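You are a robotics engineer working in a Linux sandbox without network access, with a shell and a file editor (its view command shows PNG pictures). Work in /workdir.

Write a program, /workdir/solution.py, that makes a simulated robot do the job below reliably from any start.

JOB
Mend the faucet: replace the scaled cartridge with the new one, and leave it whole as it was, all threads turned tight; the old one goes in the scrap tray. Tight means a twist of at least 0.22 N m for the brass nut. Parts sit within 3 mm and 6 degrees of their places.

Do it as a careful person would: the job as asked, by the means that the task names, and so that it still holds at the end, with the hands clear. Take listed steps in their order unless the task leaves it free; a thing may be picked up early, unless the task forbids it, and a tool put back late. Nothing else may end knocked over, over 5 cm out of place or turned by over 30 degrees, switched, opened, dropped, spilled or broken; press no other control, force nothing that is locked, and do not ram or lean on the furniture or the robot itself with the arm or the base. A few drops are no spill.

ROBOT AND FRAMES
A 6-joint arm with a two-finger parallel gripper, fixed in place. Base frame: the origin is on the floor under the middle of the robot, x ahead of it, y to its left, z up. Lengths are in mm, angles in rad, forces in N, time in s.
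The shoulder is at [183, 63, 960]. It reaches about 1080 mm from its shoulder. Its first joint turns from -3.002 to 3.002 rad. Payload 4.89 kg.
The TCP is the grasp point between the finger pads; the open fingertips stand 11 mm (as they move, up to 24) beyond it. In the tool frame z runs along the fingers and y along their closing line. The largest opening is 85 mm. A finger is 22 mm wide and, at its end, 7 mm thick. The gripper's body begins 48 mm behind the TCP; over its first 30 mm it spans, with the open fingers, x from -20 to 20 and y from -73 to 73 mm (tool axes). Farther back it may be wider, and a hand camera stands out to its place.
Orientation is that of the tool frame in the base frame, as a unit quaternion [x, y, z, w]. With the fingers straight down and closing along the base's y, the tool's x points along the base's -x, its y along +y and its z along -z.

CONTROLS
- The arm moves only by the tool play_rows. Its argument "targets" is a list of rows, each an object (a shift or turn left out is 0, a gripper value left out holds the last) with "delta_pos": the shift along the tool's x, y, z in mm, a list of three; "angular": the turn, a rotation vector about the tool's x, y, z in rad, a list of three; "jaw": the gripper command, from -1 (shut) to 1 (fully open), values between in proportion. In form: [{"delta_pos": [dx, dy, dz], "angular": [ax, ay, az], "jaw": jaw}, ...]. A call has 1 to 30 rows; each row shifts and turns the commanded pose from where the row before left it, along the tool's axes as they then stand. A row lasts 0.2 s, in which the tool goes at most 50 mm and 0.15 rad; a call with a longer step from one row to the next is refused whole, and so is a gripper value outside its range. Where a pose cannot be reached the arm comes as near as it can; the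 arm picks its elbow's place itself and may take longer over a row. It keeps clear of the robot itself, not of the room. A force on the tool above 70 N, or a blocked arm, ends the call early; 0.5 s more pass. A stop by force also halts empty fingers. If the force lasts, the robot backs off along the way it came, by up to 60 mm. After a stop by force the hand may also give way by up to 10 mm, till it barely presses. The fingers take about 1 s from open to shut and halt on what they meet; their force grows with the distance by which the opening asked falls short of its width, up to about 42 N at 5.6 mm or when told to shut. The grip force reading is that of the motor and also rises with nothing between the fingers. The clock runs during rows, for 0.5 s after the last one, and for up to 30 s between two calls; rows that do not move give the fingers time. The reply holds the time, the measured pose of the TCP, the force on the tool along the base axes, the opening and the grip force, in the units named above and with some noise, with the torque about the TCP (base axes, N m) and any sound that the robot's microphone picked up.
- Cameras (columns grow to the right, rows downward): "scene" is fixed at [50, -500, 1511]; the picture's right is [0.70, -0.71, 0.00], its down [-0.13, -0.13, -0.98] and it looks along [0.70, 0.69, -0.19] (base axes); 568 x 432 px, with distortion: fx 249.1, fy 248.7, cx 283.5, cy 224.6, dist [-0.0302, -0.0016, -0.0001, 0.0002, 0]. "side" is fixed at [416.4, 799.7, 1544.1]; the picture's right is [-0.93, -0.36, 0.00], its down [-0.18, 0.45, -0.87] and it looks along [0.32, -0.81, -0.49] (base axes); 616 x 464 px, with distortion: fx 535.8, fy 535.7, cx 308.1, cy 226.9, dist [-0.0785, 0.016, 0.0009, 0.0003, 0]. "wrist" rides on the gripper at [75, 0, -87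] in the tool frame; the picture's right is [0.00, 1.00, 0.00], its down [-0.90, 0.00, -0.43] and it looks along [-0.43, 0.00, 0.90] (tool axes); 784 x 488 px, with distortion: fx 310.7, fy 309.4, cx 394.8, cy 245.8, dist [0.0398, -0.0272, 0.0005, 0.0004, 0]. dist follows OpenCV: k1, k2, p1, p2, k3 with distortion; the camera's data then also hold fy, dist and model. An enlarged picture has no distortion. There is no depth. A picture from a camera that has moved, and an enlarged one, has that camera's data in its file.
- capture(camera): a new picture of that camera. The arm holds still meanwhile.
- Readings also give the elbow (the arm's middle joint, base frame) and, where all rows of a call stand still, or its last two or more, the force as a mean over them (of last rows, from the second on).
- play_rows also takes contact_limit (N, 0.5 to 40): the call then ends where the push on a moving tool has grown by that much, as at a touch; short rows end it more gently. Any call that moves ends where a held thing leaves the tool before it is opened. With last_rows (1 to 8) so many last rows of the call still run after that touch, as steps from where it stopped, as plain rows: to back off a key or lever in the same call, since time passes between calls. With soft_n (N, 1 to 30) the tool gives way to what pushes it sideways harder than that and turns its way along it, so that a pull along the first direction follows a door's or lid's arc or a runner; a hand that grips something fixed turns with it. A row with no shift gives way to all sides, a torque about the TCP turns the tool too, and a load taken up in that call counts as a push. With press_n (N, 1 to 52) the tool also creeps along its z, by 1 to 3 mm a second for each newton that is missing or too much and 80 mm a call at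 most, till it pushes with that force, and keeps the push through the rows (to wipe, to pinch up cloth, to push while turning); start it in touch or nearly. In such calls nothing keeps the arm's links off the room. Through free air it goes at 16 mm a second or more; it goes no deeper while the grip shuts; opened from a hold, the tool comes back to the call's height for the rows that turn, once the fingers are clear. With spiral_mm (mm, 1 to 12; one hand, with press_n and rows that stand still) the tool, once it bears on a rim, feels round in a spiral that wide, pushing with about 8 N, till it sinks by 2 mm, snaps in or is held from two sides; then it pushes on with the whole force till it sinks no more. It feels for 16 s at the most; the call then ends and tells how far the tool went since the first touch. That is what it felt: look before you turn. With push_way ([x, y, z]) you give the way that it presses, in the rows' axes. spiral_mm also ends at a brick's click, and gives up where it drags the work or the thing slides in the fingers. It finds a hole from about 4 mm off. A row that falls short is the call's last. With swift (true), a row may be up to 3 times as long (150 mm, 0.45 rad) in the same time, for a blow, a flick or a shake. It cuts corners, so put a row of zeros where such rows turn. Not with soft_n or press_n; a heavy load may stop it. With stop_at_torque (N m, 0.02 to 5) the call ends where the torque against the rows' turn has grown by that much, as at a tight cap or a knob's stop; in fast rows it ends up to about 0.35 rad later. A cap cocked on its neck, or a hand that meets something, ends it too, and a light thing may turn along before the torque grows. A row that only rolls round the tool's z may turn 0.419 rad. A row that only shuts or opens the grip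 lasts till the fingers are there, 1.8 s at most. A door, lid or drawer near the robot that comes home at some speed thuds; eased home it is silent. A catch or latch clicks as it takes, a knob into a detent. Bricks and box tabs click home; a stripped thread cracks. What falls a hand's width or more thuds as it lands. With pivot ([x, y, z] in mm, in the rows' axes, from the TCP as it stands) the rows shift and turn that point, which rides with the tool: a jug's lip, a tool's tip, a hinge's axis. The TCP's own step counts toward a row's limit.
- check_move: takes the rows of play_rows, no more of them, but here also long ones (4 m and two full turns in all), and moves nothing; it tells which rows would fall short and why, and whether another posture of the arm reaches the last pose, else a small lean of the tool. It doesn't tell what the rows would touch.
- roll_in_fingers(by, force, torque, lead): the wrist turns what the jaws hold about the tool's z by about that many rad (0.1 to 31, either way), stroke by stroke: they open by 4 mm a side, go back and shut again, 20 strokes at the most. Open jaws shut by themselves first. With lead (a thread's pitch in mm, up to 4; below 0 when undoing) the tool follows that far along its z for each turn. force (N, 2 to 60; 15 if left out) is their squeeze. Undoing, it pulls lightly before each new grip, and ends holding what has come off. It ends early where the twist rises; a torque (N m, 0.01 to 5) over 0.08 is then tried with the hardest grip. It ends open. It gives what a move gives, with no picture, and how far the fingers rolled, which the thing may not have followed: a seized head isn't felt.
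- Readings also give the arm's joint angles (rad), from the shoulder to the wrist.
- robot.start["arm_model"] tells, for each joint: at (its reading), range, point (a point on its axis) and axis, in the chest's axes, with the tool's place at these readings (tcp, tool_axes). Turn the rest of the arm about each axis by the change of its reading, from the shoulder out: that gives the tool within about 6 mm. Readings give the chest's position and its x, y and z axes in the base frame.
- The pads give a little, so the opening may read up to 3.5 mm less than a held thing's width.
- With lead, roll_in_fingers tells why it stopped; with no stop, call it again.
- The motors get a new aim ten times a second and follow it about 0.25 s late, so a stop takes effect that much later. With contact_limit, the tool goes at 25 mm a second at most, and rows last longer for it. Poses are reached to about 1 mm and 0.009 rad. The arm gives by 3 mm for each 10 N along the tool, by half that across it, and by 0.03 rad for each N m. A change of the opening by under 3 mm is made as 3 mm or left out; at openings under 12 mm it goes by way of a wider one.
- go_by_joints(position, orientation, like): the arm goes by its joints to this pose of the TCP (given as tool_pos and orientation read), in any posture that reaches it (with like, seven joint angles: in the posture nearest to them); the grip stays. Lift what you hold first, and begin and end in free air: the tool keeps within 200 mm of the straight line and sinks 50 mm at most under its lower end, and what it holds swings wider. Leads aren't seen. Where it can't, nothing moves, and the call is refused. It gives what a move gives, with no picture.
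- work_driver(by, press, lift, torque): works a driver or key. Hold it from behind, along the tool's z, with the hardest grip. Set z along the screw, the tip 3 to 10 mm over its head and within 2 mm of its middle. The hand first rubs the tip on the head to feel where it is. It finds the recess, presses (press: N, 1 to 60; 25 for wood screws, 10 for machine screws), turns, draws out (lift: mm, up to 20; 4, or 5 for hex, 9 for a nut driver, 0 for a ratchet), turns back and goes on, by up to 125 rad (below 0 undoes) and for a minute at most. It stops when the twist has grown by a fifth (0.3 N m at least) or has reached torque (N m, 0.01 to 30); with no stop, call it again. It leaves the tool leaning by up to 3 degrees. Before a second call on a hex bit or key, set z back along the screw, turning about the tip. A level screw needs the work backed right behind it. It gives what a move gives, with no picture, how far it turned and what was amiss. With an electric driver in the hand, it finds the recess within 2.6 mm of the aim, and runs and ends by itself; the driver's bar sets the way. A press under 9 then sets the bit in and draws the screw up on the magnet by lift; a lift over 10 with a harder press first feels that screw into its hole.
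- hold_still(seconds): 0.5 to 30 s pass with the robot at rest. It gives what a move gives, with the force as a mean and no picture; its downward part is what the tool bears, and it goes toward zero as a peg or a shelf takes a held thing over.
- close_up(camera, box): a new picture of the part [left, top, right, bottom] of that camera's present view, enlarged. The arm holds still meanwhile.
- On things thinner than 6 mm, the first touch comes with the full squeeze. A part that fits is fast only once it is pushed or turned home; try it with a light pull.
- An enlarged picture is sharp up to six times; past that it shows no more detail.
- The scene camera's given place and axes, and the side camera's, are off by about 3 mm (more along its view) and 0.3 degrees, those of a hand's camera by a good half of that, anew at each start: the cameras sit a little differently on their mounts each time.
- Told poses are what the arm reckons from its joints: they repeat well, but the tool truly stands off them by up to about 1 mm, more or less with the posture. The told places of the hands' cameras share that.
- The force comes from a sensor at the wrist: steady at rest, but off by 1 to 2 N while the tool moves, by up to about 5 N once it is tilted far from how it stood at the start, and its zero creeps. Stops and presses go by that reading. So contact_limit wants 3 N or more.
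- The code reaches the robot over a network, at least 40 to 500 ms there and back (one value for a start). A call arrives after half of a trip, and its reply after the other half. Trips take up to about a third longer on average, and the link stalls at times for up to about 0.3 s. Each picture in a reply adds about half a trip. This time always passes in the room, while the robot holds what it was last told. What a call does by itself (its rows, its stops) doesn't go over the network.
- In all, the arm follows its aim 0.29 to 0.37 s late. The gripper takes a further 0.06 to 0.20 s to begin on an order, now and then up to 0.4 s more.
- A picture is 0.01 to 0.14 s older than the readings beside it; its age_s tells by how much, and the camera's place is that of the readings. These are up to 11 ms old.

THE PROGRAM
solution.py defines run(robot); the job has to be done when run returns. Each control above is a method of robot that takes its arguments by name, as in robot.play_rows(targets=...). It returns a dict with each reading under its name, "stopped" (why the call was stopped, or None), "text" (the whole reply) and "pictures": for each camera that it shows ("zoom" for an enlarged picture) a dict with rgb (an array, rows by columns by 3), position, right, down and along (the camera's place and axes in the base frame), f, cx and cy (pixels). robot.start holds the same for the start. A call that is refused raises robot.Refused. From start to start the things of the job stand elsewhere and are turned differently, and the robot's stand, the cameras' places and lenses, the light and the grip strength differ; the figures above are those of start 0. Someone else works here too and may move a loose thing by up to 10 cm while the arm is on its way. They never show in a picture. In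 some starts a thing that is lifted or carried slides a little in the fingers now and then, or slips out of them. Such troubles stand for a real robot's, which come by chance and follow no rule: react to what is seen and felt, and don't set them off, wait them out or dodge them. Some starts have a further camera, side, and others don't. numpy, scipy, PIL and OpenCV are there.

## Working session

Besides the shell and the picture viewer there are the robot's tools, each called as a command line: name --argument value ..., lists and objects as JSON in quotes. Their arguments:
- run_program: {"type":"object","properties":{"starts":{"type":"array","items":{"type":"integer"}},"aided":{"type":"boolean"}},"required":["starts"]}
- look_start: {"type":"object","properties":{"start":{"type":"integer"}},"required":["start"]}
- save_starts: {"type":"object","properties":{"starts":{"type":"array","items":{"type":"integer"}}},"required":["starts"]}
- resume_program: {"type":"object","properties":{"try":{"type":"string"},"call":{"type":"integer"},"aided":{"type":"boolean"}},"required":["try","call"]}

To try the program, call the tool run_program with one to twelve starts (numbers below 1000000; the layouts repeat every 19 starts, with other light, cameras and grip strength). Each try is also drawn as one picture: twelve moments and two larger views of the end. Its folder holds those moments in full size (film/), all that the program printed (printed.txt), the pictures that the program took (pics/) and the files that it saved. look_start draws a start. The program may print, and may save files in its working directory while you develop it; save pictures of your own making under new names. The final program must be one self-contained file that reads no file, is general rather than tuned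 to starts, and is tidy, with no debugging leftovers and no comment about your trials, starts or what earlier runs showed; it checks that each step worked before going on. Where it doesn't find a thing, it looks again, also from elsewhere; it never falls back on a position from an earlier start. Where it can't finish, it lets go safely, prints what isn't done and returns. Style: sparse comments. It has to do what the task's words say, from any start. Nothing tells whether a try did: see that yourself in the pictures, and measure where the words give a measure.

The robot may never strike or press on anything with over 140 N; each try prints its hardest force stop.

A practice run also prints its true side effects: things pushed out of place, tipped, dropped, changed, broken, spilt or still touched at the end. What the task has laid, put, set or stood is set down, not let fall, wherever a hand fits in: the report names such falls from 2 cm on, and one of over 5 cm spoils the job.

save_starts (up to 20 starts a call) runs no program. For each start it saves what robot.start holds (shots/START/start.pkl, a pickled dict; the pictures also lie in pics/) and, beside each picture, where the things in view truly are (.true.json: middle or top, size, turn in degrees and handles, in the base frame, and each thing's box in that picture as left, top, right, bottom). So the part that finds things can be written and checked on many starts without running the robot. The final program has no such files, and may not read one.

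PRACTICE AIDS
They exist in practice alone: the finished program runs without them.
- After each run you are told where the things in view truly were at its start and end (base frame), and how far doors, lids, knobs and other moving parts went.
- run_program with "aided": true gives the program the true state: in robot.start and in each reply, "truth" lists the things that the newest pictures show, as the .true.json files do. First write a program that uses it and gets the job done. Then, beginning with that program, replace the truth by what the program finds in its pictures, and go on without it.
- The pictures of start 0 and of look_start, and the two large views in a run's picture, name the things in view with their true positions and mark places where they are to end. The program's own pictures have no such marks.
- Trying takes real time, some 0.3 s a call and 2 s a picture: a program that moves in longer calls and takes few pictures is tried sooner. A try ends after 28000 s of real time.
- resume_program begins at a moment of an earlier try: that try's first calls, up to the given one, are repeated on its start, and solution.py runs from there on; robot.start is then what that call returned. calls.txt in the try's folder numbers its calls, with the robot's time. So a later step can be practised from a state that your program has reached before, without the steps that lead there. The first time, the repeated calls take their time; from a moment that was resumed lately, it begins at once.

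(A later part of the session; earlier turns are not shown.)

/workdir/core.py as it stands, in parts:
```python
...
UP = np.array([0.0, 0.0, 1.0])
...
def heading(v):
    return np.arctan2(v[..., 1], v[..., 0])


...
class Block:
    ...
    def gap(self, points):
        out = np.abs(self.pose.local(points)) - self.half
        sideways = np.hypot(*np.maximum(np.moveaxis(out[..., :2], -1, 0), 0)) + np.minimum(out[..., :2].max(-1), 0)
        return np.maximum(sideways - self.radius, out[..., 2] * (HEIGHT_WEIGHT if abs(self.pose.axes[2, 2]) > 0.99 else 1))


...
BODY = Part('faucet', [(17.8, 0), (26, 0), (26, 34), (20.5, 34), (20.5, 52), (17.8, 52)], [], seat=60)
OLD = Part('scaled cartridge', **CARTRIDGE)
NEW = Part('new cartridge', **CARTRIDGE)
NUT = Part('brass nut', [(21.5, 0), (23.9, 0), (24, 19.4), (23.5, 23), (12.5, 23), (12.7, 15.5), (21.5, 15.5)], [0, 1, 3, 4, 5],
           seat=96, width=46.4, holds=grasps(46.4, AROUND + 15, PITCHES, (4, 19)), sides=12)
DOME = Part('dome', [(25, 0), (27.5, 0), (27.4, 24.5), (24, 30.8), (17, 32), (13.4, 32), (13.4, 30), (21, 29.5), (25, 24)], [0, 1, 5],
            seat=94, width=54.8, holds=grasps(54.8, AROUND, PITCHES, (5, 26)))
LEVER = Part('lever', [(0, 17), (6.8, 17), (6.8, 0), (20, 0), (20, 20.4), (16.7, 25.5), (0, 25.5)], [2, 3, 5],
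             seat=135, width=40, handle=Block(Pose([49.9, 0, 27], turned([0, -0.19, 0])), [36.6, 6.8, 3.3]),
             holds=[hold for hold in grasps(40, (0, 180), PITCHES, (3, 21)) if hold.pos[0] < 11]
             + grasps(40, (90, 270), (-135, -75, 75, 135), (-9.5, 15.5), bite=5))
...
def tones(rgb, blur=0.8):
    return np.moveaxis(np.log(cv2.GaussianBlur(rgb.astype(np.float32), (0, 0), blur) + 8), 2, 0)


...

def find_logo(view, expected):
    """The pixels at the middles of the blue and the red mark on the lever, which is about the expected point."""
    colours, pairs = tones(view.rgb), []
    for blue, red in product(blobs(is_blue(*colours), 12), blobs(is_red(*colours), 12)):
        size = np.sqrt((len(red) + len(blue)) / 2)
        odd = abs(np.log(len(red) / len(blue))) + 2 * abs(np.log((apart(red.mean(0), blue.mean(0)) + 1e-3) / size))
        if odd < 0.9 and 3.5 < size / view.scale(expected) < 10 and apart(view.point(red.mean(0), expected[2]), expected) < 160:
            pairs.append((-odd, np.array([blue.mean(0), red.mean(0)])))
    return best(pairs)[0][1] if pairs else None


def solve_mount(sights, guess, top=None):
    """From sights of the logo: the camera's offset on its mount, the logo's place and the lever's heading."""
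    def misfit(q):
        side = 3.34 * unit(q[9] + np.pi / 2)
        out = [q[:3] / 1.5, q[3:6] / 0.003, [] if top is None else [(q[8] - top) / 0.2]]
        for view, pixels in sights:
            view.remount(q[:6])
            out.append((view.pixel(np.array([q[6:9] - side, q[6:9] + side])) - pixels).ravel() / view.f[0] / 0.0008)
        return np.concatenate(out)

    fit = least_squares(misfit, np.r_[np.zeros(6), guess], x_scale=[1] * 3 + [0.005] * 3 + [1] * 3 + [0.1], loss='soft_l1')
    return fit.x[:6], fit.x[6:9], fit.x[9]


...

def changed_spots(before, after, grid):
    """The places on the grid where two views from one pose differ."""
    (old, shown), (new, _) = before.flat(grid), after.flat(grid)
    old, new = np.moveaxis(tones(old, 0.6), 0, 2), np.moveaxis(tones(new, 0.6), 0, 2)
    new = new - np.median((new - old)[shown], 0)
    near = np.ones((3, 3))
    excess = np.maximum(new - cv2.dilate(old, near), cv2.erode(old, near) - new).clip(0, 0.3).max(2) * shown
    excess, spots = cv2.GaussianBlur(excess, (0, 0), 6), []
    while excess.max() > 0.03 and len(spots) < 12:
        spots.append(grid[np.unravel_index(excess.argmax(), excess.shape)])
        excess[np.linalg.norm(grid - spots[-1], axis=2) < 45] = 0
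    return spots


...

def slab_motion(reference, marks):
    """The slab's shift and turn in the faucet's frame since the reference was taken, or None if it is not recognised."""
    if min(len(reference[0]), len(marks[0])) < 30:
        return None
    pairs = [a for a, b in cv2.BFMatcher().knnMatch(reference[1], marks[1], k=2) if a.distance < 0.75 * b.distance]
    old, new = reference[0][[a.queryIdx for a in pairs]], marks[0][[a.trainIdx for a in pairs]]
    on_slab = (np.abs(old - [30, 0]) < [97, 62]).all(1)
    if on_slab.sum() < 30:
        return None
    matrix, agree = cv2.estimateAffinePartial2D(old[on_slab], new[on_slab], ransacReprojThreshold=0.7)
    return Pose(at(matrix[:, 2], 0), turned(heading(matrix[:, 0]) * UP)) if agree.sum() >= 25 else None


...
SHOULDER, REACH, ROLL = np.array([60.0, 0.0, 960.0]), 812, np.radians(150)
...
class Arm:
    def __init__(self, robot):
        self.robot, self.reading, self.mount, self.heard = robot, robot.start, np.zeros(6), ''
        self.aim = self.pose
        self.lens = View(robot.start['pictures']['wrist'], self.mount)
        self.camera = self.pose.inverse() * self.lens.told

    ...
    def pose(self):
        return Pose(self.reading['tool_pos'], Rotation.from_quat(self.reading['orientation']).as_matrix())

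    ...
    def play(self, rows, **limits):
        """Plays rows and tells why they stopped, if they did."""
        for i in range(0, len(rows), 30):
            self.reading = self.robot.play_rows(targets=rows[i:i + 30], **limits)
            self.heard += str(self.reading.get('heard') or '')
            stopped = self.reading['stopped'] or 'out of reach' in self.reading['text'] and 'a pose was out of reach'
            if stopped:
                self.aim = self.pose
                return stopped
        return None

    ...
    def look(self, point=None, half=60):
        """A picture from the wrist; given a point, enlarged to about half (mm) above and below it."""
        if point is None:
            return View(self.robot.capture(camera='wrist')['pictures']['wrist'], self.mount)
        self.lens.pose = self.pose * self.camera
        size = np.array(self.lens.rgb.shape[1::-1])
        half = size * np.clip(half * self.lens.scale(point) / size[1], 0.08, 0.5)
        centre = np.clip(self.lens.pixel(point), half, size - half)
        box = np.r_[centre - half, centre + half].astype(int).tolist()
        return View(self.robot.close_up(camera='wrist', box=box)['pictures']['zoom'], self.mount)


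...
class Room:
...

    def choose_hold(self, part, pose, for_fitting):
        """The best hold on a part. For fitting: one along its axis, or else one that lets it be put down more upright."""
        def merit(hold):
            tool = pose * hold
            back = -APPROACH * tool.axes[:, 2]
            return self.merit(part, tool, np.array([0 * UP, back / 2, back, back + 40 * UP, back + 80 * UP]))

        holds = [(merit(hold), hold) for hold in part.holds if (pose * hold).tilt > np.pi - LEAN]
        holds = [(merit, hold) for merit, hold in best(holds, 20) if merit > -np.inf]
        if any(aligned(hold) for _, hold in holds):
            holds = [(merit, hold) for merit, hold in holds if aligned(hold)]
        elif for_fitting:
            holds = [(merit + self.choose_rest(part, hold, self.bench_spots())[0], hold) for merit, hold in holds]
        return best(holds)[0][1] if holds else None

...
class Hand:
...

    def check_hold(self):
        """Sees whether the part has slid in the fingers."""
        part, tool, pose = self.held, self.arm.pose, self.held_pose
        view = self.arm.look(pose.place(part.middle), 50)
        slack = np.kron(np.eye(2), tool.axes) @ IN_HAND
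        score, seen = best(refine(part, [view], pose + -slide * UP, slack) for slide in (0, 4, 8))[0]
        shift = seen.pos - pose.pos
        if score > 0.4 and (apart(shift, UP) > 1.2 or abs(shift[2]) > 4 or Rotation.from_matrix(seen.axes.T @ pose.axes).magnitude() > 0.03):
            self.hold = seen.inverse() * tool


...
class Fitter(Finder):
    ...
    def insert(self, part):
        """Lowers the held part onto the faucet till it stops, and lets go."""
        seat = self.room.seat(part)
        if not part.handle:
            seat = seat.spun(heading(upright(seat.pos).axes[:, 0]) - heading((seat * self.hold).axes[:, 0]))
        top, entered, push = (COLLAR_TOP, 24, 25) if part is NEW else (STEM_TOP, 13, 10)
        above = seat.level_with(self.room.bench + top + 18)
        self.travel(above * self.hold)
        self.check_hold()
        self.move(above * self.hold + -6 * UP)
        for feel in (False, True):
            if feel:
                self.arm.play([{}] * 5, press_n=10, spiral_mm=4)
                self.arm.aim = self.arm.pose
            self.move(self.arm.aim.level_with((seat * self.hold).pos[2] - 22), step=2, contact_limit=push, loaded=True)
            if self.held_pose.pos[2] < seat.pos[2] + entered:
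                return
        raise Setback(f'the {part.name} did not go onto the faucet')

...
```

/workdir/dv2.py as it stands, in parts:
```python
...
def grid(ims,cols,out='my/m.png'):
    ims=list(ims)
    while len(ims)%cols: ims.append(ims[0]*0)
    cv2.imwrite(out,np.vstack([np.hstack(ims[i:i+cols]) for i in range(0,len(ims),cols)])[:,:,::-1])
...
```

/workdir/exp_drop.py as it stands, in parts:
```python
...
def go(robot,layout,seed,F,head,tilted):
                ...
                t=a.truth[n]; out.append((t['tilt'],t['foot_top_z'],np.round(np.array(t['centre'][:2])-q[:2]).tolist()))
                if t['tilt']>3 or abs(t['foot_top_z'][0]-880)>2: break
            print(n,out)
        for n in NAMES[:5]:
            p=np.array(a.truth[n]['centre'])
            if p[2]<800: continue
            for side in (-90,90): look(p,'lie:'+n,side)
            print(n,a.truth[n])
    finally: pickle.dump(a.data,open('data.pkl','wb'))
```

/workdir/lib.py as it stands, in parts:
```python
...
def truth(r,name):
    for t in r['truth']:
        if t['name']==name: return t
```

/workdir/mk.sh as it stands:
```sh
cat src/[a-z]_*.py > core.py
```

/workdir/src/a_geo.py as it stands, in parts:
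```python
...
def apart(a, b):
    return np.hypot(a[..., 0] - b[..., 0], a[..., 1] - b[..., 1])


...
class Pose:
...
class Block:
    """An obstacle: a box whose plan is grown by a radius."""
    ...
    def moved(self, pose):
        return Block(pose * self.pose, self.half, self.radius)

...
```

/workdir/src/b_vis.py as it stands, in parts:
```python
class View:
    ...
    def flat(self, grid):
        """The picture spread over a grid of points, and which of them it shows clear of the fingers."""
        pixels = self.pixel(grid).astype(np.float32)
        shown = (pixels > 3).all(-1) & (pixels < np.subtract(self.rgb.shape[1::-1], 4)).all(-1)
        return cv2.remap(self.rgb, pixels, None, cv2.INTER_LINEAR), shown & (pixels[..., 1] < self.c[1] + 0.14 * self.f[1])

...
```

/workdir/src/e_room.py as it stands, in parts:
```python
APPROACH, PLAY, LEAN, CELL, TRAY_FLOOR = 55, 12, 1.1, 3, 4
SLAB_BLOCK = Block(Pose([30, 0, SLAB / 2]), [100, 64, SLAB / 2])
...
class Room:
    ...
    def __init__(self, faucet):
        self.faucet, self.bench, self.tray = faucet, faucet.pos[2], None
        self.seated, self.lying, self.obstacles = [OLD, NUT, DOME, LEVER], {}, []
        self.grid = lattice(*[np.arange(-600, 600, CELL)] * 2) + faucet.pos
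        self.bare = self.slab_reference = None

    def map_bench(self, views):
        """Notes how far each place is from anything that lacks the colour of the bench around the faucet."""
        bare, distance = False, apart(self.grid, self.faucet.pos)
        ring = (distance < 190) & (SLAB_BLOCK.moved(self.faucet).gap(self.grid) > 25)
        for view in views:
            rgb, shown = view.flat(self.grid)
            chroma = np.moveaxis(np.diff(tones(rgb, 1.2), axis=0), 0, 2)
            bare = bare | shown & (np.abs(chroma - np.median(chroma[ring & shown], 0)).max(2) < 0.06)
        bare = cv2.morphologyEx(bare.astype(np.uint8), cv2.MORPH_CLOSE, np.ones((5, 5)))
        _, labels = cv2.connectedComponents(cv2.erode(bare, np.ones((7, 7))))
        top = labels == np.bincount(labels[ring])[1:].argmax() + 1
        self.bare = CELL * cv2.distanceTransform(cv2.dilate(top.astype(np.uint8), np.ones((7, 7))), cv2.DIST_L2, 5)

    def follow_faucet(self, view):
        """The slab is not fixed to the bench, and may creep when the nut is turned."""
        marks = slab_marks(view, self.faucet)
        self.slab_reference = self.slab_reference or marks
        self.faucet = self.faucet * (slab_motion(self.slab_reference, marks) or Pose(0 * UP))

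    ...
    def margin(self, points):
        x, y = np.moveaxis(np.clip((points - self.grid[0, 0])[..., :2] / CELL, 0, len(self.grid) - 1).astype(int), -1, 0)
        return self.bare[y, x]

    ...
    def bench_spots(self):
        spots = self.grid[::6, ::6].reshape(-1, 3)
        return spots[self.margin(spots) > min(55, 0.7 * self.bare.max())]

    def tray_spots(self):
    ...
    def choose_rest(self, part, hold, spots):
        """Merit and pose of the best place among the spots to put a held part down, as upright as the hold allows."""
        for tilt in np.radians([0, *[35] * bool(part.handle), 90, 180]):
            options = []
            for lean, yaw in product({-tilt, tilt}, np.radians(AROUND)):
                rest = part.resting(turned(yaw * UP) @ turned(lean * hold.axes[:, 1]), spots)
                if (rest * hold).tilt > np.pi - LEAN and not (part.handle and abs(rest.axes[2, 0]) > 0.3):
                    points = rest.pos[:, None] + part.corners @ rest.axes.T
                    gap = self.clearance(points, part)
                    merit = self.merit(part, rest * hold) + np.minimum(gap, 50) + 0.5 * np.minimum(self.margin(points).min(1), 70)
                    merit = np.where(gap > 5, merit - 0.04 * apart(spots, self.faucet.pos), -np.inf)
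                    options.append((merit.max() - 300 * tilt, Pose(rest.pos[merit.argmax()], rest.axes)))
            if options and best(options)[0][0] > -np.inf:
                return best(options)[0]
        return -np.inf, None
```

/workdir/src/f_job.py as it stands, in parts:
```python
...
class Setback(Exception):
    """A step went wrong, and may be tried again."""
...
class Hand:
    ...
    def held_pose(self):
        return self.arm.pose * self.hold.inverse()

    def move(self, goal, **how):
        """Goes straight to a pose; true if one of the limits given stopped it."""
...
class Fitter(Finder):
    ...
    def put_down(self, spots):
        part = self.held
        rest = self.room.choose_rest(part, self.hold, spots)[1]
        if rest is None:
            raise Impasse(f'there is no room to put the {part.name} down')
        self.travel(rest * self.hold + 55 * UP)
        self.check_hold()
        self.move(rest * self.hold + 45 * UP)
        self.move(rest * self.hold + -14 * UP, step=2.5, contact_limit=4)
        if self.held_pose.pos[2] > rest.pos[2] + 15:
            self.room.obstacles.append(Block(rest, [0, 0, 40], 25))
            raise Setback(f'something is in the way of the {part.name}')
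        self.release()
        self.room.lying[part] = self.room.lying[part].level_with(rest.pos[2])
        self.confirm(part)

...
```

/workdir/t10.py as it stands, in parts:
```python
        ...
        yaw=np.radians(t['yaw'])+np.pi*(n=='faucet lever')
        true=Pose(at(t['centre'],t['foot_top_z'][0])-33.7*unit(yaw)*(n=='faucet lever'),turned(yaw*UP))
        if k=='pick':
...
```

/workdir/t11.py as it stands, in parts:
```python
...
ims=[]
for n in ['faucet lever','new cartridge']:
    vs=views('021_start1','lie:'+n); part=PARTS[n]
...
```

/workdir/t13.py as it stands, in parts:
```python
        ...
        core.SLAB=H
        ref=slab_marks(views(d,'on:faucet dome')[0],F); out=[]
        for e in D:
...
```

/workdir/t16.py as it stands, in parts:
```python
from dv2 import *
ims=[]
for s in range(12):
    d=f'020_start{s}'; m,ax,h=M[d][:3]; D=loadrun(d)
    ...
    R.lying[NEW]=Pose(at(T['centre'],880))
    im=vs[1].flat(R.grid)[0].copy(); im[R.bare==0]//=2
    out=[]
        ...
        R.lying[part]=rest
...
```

View /workdir/my/m.png

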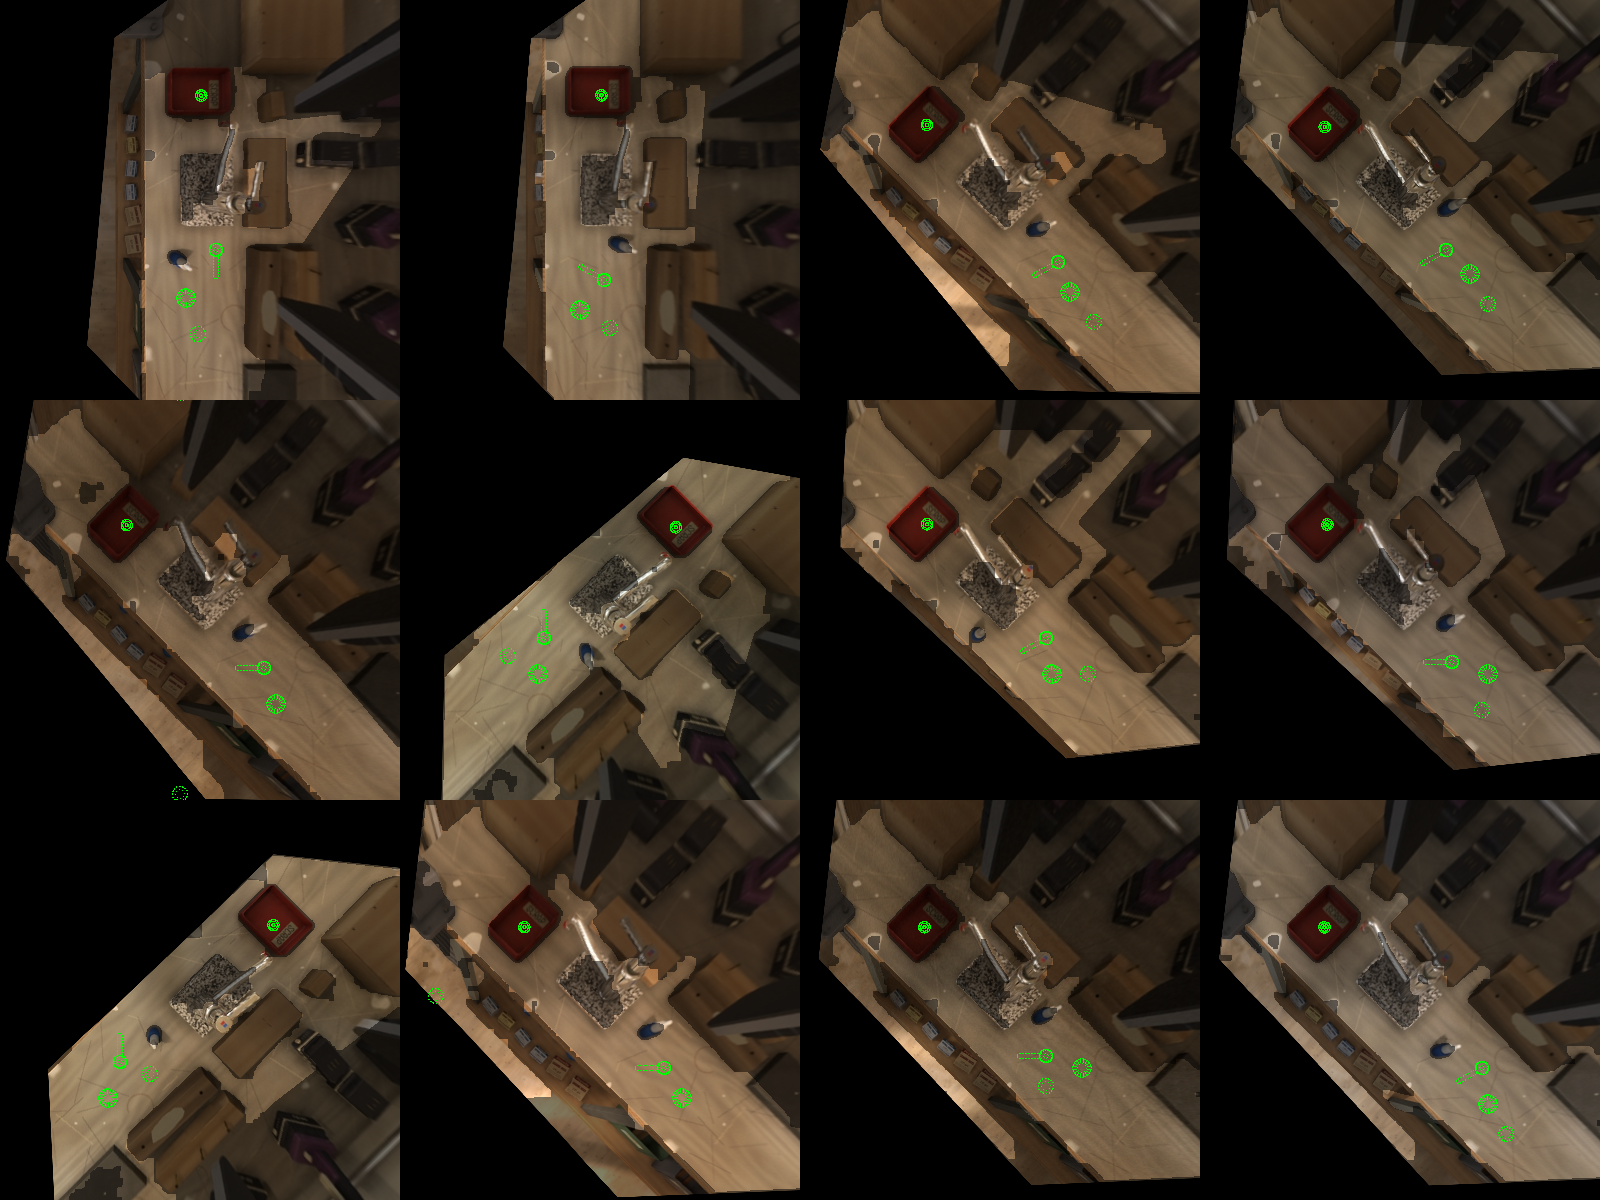

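```bash
cd /workdir; python3 - <<'E'
p='src/e_room.py'; s=open(p).read()
a=s.index("        bare, distance = False"); b=s.index("    def follow_faucet")
s=s[:a]+'''        ring = (apart(self.grid, self.faucet.pos) < 190) & (SLAB_BLOCK.moved(self.faucet).gap(self.grid) > 25)
        seen = odd = False
        for view in views:
            rgb, shown = view.flat(self.grid)
            chroma = np.moveaxis(np.diff(tones(rgb, 1.2), axis=0), 0, 2)
            seen, odd = seen | shown, odd | shown & (np.abs(chroma - np.median(chroma[ring & shown], 0)).max(2) > 0.06)
        bare = cv2.morphologyEx(np.uint8(seen & ~odd), cv2.MORPH_CLOSE, np.ones((3, 3)))
        self.bare = CELL * cv2.distanceTransform(bare, cv2.DIST_L2, 5)
        _, labels = cv2.connectedComponents(np.uint8(self.bare > 35))
        self.clearing = labels == 1 + np.bincount(labels[apart(self.grid, self.faucet.pos) < 300])[1:].argmax()

'''+s[b:]
s=s.replace("self.bare = self.slab_reference = None","self.bare = self.clearing = self.slab_reference = None")
s=s.replace('''        spots = self.grid[::6, ::6].reshape(-1, 3)
        return spots[self.margin(spots) > min(55, 0.7 * self.bare.max())]
''','''        return self.grid[::5, ::5][self.clearing[::5, ::5]]
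''')
s=s.replace("np.minimum(gap, 50) + 0.5","np.minimum(gap, 45) + 0.4")
s=s.replace("merit - 0.04 * apart(spots, self.faucet.pos), -np.inf)","merit - detour, -np.inf)")
s=s.replace('''        for tilt in np.radians([0, *[35]''','''        detour = 0.05 * apart(spots, self.faucet.pos) + 0.1 * np.maximum(apart(spots, SHOULDER) - 830, 0)
        for tilt in np.radians([0, *[35]''')
open(p,'w').write(s)
p='src/f_job.py'; s=open(p).read()
s=s.replace('''        self.move(rest * self.hold + -14 * UP, step=2.5, contact_limit=4)
        if self.held_pose.pos[2] > rest.pos[2] + 15:
            self.room.obstacles.append(Block(rest, [0, 0, 40], 25))
            raise Setback(f'something is in the way of the {part.name}')
''','''        landed = self.move(rest * self.hold + -16 * UP, step=2.5, contact_limit=4)
        if not landed or self.held_pose.pos[2] > rest.pos[2] + 15:
            self.room.obstacles.append(Block(Pose(rest.pos), [0, 0, 40], 25))
            raise Setback(f'the {part.name} did not land where it should')
''')
open(p,'w').write(s)
E
sh mk.sh; sed -i 's/im\[R.bare==0\]\/\/=2/im[R.bare==0]\/\/=2; im[R.clearing,2]=200/' t16.py; python3 t16.py
```

```text
0 487 lever j6 1.3 [-300.    2.] m86 r841 0.0/0.5s | dome j6 0.2 [-150.  -59.] m84 r844 0.1/0.5s | brass j6 -0.0 [-390.   63.] m83 r834 0.1/0.5s | scale j6 0.2 [313.  -6.] m51 r796 0.1/0.1s
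1 554 lever j6 1.3 [-225.   16.] m91 r750 0.0/0.6s | dome j6 0.2 [-315.  -29.] m87 r829 0.1/0.6s | brass j6 -0.0 [-315.   76.] m84 r738 0.1/0.6s | scale j6 0.2 [314.  -5.] m51 r749 0.1/0.1s
2 694 lever j6 1.3 [-254.   22.] m90 r822 0.0/0.7s | dome j6 0.2 [-350.   54.] m84 r837 0.1/0.7s | brass j6 -0.0 [-445.   65.] m72 r881 0.1/0.7s | scale j6 0.2 [314.  -5.] m47 r812 0.1/0.1s
3 682 lever j6 1.3 [-212.    1.] m92 r762 0.0/0.7s | dome j6 -0.2 [-307.   33.] m87 r768 0.1/0.7s | brass j6 0.0 [-414.   34.] m82 r820 0.1/0.7s | scale j6 -0.2 [315.   4.] m48 r773 0.1/0.1s
4 671 lever j6 1.3 [-254.   65.] m86 r828 0.0/0.7s | dome j6 0.3 [-350.   55.] m79 r880 0.1/0.7s | brass j6 -0.0 [-84. 128.] m70 r714 0.1/0.7s | scale j6 0.3 [314.  25.] m47 r831 0.1/0.1s
5 547 lever j6 1.3 [-202.   29.] m92 r647 0.0/0.6s | dome j6 0.2 [-286.  -36.] m88 r742 0.1/0.6s | brass j6 -0.0 [-298.   59.] m85 r664 0.1/0.6s | scale j6 0.2 [315.  -2.] m47 r678 0.1/0.1s
6 563 lever j6 1.4 [-170.    1.] m94 r689 0.0/0.6s | dome j6 -0.2 [-265.   34.] m89 r685 0.1/0.6s | brass j6 0.1 [-350.  -29.] m85 r777 0.1/0.6s | scale j6 -0.2 [315.  -8.] m48 r758 0.1/0.1s
7 697 lever j6 1.4 [-254.   22.] m90 r738 0.0/0.7s | dome j6 -0.2 [-350.   -9.] m85 r802 0.1/0.7s | brass j6 0.1 [-424.   66.] m81 r771 0.1/0.7s | scale j6 -0.2 [314.  -7.] m48 r802 0.1/0.1s
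8 549 lever j6 1.3 [-297.    1.] m87 r694 0.0/0.6s | dome j6 -0.2 [-392.   33.] m83 r715 0.1/0.6s | brass j6 0.0 [-159.  -74.] m81 r717 0.1/0.6s | scale j6 -0.2 [315.   2.] m48 r688 0.1/0.1s
9 650 lever j6 1.4 [-254.   66.] m88 r810 0.0/0.7s | dome j6 -0.2 [-339.   45.] m81 r863 0.1/0.7s | brass j6 0.1 [-434.   78.] m72 r880 0.1/0.7s | scale j6 -0.2 [315.  34.] m47 r838 0.1/0.1s
10 618 lever j6 1.4 [-212.   23.] m92 r789 0.0/0.6s | dome j6 -0.2 [-307.   55.] m87 r794 0.1/0.6s | brass j6 0.0 [-413.   56.] m80 r844 0.1/0.6s | scale j6 -0.2 [315.   4.] m48 r819 0.1/0.1s
11 644 lever j6 1.4 [-339.   22.] m85 r836 0.0/0.6s | dome j6 -0.2 [-435.   55.] m78 r855 0.1/0.6s | brass j6 0.0 [-149.  -63.] m78 r854 0.1/0.6s | scale j6 -0.2 [314.   5.] m48 r818 0.1/0.1s
```

View /workdir/my/m.png

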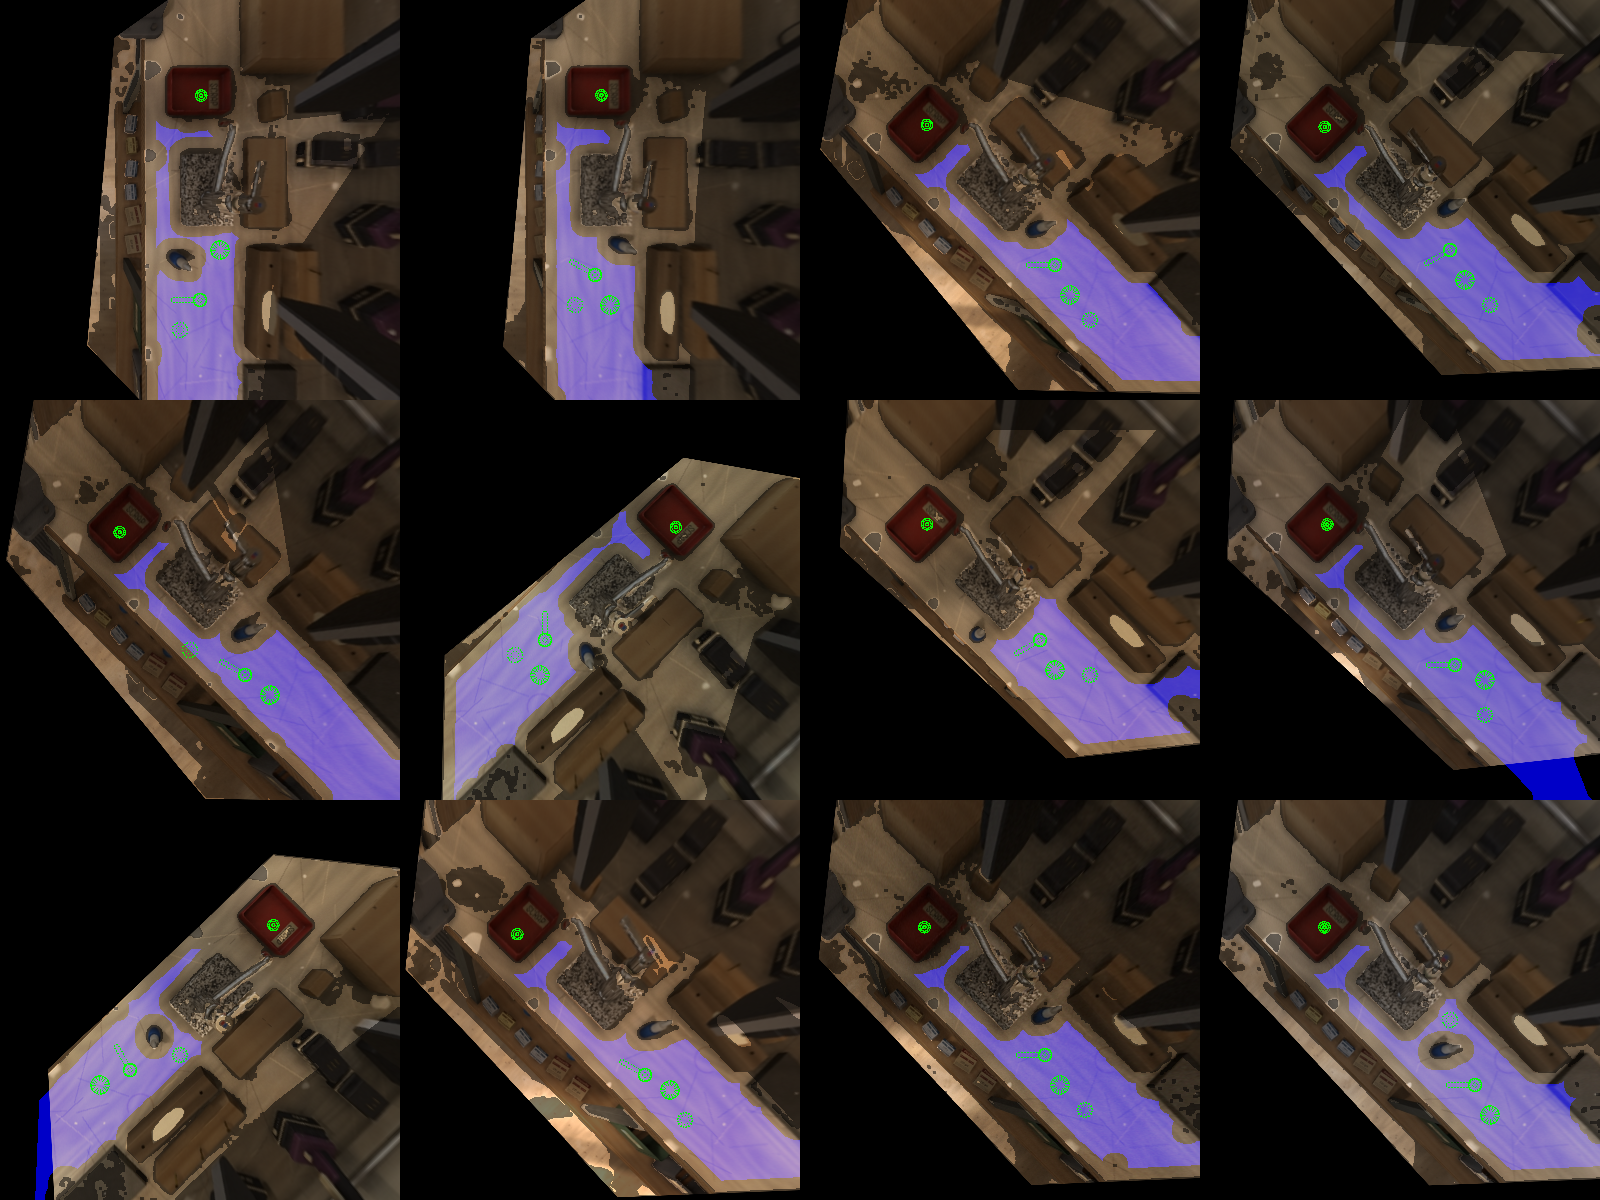

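```bash
cd /workdir; python3 - <<'E'
p='src/e_room.py'; s=open(p).read()
s=s.replace("np.minimum(gap, 45) + 0.4 * np.minimum(self.margin(points).min(1), 70)","np.minimum(gap, 40) + 20 * np.log(self.margin(points).min(1).clip(1, 75))")
open(p,'w').write(s)
E
sh mk.sh; python3 t16.py | cut -c1-200
cat > harness.py <<'E'
import sys; sys.path.insert(0,'/workdir')
import core, numpy as np, pickle, functools, traceback, time
from core import *
np.set_printoptions(suppress=True,precision=1,linewidth=200)
LOG=open('log.txt','w'); DATA=[]; STACK=[]; J=[]
def log(*a): print('  '*len(STACK),*a,file=LOG,flush=True)
NAMES={'faucet lever':LEVER,'faucet dome':DOME,'brass nut':NUT,'scaled cartridge':OLD,'new cartridge':NEW}
def fmt(x):
    if isinstance(x,Part): return x.name
    if isinstance(x,Pose):
        return f'<{x.pos} tilt {np.degrees(x.tilt):.0f} yaw {np.degrees(heading(x.axes[:,0])):.1f}>' if x.pos.ndim==1 else '<poses>'
    if isinstance(x,np.ndarray): return str(x) if x.size<7 else f'[{x.shape}]'
    if isinstance(x,(tuple,list)): return '('+', '.join(map(fmt,x[:4]))+')'
    if isinstance(x,float): return f'{x:.2f}'
    if isinstance(x,View): return 'view'
    return str(x)[:40]
class Spy:
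    def __init__(s,r): s._r=r; s.start=r.start; s.Refused=r.Refused; s.truth={}; s.n=0
    def __getattr__(s,k):
        f=getattr(s._r,k)
        def call(**kw):
            s.n+=1; r=f(**kw)
            if 'tool_pos' in r and k=='play_rows':
                ex=[l[:70] for l in r['text'].split('\n') if l.startswith(('stopped','heard','mean f','row','note','felt','the ','It','it')) or 'reach' in l]
                o={a:b for a,b in kw.items() if a!='targets'}
                log(f"#{s.n} {len(kw['targets'])}r {o or ''} t={r['clock']} p={r['tool_pos']} F={r['wrist_force']} Tz={r['torque'][2]} op={r['opening']} gf={r['grasp_force']} j6={r['joint angles'][-1]}",ex or '')
                if 'spiral_mm' in kw: log(r['text'])
            T={t['name']:t for t in r.get('truth',[]) if 'centre' in t and 'size' in t}
            for n,t in T.items():
                o=s.truth.get(n)
                if n in NAMES and (o is None or np.abs(np.subtract(o['centre'],t['centre'])).max()>1 or abs(o['yaw']-t['yaw'])>1 or o['tilt']!=t['tilt']):
                    log('     TRUE',n,t['centre'],'yaw',t['yaw'],'tilt',t['tilt'],t['foot_top_z'])
            s.truth.update(T)
            if r.get('pictures') and k in('capture','close_up'):
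                j=J[0] if J else None
                DATA.append(dict(tag='/'.join(STACK),n=s.n,pic=list(r['pictures'].values())[0],truth=T,mount=j and j.arm.mount,
                   tool=j and (j.arm.pose.pos,j.arm.pose.axes),faucet=j and j.room and (j.room.faucet.pos,j.room.faucet.axes)))
                log(f'#{s.n} picture {len(DATA)-1}')
            return r
        return call
def trace(owner,name,method=True,quiet=False):
    f=getattr(owner,name)
    @functools.wraps(f)
    def g(*a,**k):
        if not quiet: log('>',name,*map(fmt,a[method:]))
        STACK.append(name+''.join(':'+x.name for x in a if isinstance(x,Part))); t=time.process_time()
        try: r=f(*a,**k)
        except Exception as e:
            STACK.pop(); log('!',name,repr(e)); raise
        STACK.pop()
        if r is not None: log('<',name,fmt(r),f'{time.process_time()-t:.1f}s')
        return r
    setattr(owner,name,g)
for n in 'survey measure_faucet find_tray inspect confirm examine search pick work_loose unscrew screw_on tighten put_down insert press_home remove scrap fit let_go check_hold release nudge'.split():
    if hasattr(Fitter,n): trace(Fitter,n)
trace(Room,'choose_hold'); trace(core,'locate',False,True); trace(core,'slab_motion',False,True); trace(core,'solve_mount',False,True); trace(core,'changed_spots',False,True)
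_best=core.best
def best2(scored,count=1):
    r=_best(scored,count)
    if STACK and STACK[-1].split(':')[0] in('inspect','confirm','check_hold') and r and isinstance(r[0][1],Pose):
        log('  fit',fmt(r[0]),'expected',fmt(J[0].held_pose) if J[0].held else '')
    return r
core.best=best2
_init=Fitter.__init__
def init(s,r): _init(s,r); J[:]=[s]
Fitter.__init__=init
def save():
    for e in DATA:
        if e['pic'] is not None and not isinstance(e['pic']['rgb'],bytes): e['pic']=dict(e['pic'])
    pickle.dump(DATA,open('data.pkl','wb'))
def run(robot,main=None):
    try: (main or core.run)(Spy(robot))
    except Exception: traceback.print_exc(file=sys.stdout)
    finally: save()
E
cat > solution.py <<'E'
import sys; sys.path.insert(0,'/workdir')
from harness import run
E
df -h /workdir | tail -1; du -sh runs
```

```text
0 487 lever j6 1.3 [-300.    2.] m138 r841 0.0/0.5s | dome j6 0.2 [-150.  -59.] m138 r844 0.1/0.5s | brass j6 -0.0 [-390.   63.] m135 r834 0.1/0.5s | scale j6 0.2 [313.  -6.] m49 r796 0.1/0.1s
1 554 lever j6 1.3 [-240.    1.] m144 r770 0.0/0.5s | dome j6 0.2 [-330.  -14.] m140 r823 0.1/0.5s | brass j6 -0.0 [-330.   76.] m136 r746 0.1/0.5s | scale j6 0.2 [314.  -5.] m49 r749 0.1/0.1s
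2 694 lever j6 1.3 [-265.   12.] m142 r836 0.0/0.6s | dome j6 0.2 [-360.   44.] m136 r852 0.1/0.6s | brass j6 -0.0 [-127.  107.] m127 r697 0.1/0.6s | scale j6 0.2 [314.  -5.] m47 r812 0.1/0.1s
3 682 lever j6 1.3 [-212.   22.] m145 r742 0.0/0.6s | dome j6 -0.2 [-297.  -20.] m141 r812 0.1/0.6s | brass j6 0.0 [-318.   65.] m138 r744 0.1/0.6s | scale j6 -0.2 [315.   4.] m48 r773 0.1/0.1s
4 671 lever j6 1.3 [-254.   65.] m139 r828 0.0/0.6s | dome j6 0.3 [-350.   55.] m133 r880 0.1/0.6s | brass j6 -0.0 [170. 105.] m118 r723 0.1/0.6s | scale j6 0.3 [314.  25.] m47 r831 0.1/0.1s
5 547 lever j6 1.3 [-212.   18.] m145 r661 0.0/0.5s | dome j6 0.2 [-308.    6.] m141 r715 0.1/0.5s | brass j6 -0.0 [-404.   37.] m136 r744 0.1/0.5s | scale j6 0.2 [315.  -2.] m47 r678 0.1/0.1s
6 563 lever j6 1.4 [-180.   -9.] m147 r701 0.0/0.5s | dome j6 -0.2 [-276.   23.] m142 r699 0.1/0.5s | brass j6 0.1 [-371.   -8.] m138 r767 0.1/0.5s | scale j6 -0.2 [315.  -8.] m48 r758 0.1/0.1s
7 697 lever j6 1.4 [-254.   22.] m143 r738 0.0/0.6s | dome j6 -0.2 [-340.  -20.] m139 r808 0.1/0.6s | brass j6 0.1 [-360.   65.] m136 r740 0.1/0.6s | scale j6 -0.2 [314.  -7.] m48 r802 0.1/0.1s
8 549 lever j6 1.3 [-308.  -10.] m140 r709 0.0/0.5s | dome j6 -0.2 [-403.   22.] m136 r730 0.1/0.5s | brass j6 0.0 [-138.  -74.] m136 r712 0.1/0.5s | scale j6 -0.2 [315.   2.] m48 r688 0.1/0.1s
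9 650 lever j6 1.4 [-254.   66.] m141 r810 0.0/0.6s | dome j6 -0.2 [-339.   45.] m135 r863 0.1/0.6s | brass j6 0.1 [-424.   67.] m126 r884 0.1/0.6s | scale j6 -0.2 [315.  34.] m47 r838 0.1/0.1s
10 618 lever j6 1.4 [-212.   23.] m144 r789 0.0/0.6s | dome j6 -0.2 [-307.   55.] m140 r794 0.1/0.6s | brass j6 0.0 [-287.  -30.] m137 r863 0.1/0.6s | scale j6 -0.2 [315.   4.] m48 r819 0.1/0.1s
11 644 lever j6 1.4 [-339.   22.] m138 r836 0.0/0.6s | dome j6 -0.2 [-435.   55.] m131 r855 0.1/0.6s | brass j6 0.0 [-149.  -63.] m131 r854 0.1/0.6s | scale j6 -0.2 [314.   5.] m48 r818 0.1/0.1s
/dev/vda        252G  2.7G   79G   4% /
1.2G	runs
```

run_program --starts '[0]' --aided true

```text
start 0: the program ran to its end; ended at 646 s after 295 calls; force stops 0; side effects: none; picture: runs/023_start0/film.png
truly, at the start (base frame, mm): new cartridge middle [738.0, -242.0, 917.0], turned 56.0 degrees; faucet dome middle [815.0, -70.0, 990.0], turned -90.0 degrees; faucet lever middle [815.0, -37.0, 1034.0], turned -90.0 degrees; scaled cartridge middle [815.0, -70.0, 995.0], turned -90.0 degrees; scrap tray top [800.0, 245.0, 884.0], turned 0.0 degrees
truly, at the end (base frame, mm): new cartridge middle [813.0, -71.0, 995.0], turned 68.0 degrees; faucet dome middle [813.0, -71.0, 990.0], turned -74.0 degrees; faucet lever middle [814.0, -37.0, 1034.0], turned -90.0 degrees; scaled cartridge middle [820.0, 244.0, 921.0], turned -90.0 degrees; scrap tray top [800.0, 245.0, 884.0], turned 0.0 degrees; kitchen faucet middle [815.0, -6.0, 942.0], turned -91.0 degrees
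truly, parts that move: charged battery gauge button slides from 0 (shut) to 2 (open) mm: -0 at the start, -0 to -0 on the way, -0 at the end; left batten screw slides from 0 (shut) to 22 (open) mm: 22 at the start, 22 to 22 on the way, 22 at the end; glue gun trigger slides from 0 (shut) to 12 (open) mm: -0 at the start, -0 to -0 on the way, -0 at the end; impact driver chuck turns from 0 (shut) to 360 (open) degrees: 0 at the start, 0 to 0 on the way, 0 at the end; glue gun switch turns from -25 (shut) to 25 (open) degrees: -25 at the start, -25 to -25 on the way, -25 at the end; impact driver trigger slides from 0 (shut) to 7 (open) mm: -0 at the start, -0 to -0 on the way, -0 at the end; left cleat screw slides from 0 (shut) to 22 (open) mm: 0 at the start, 0 to 0 on the way, 0 at the end; middle cleat screw slides from 0 (shut) to 22 (open) mm: 0 at the start, 0 to 0 on the way, 0 at the end
The faucet is mended.
```

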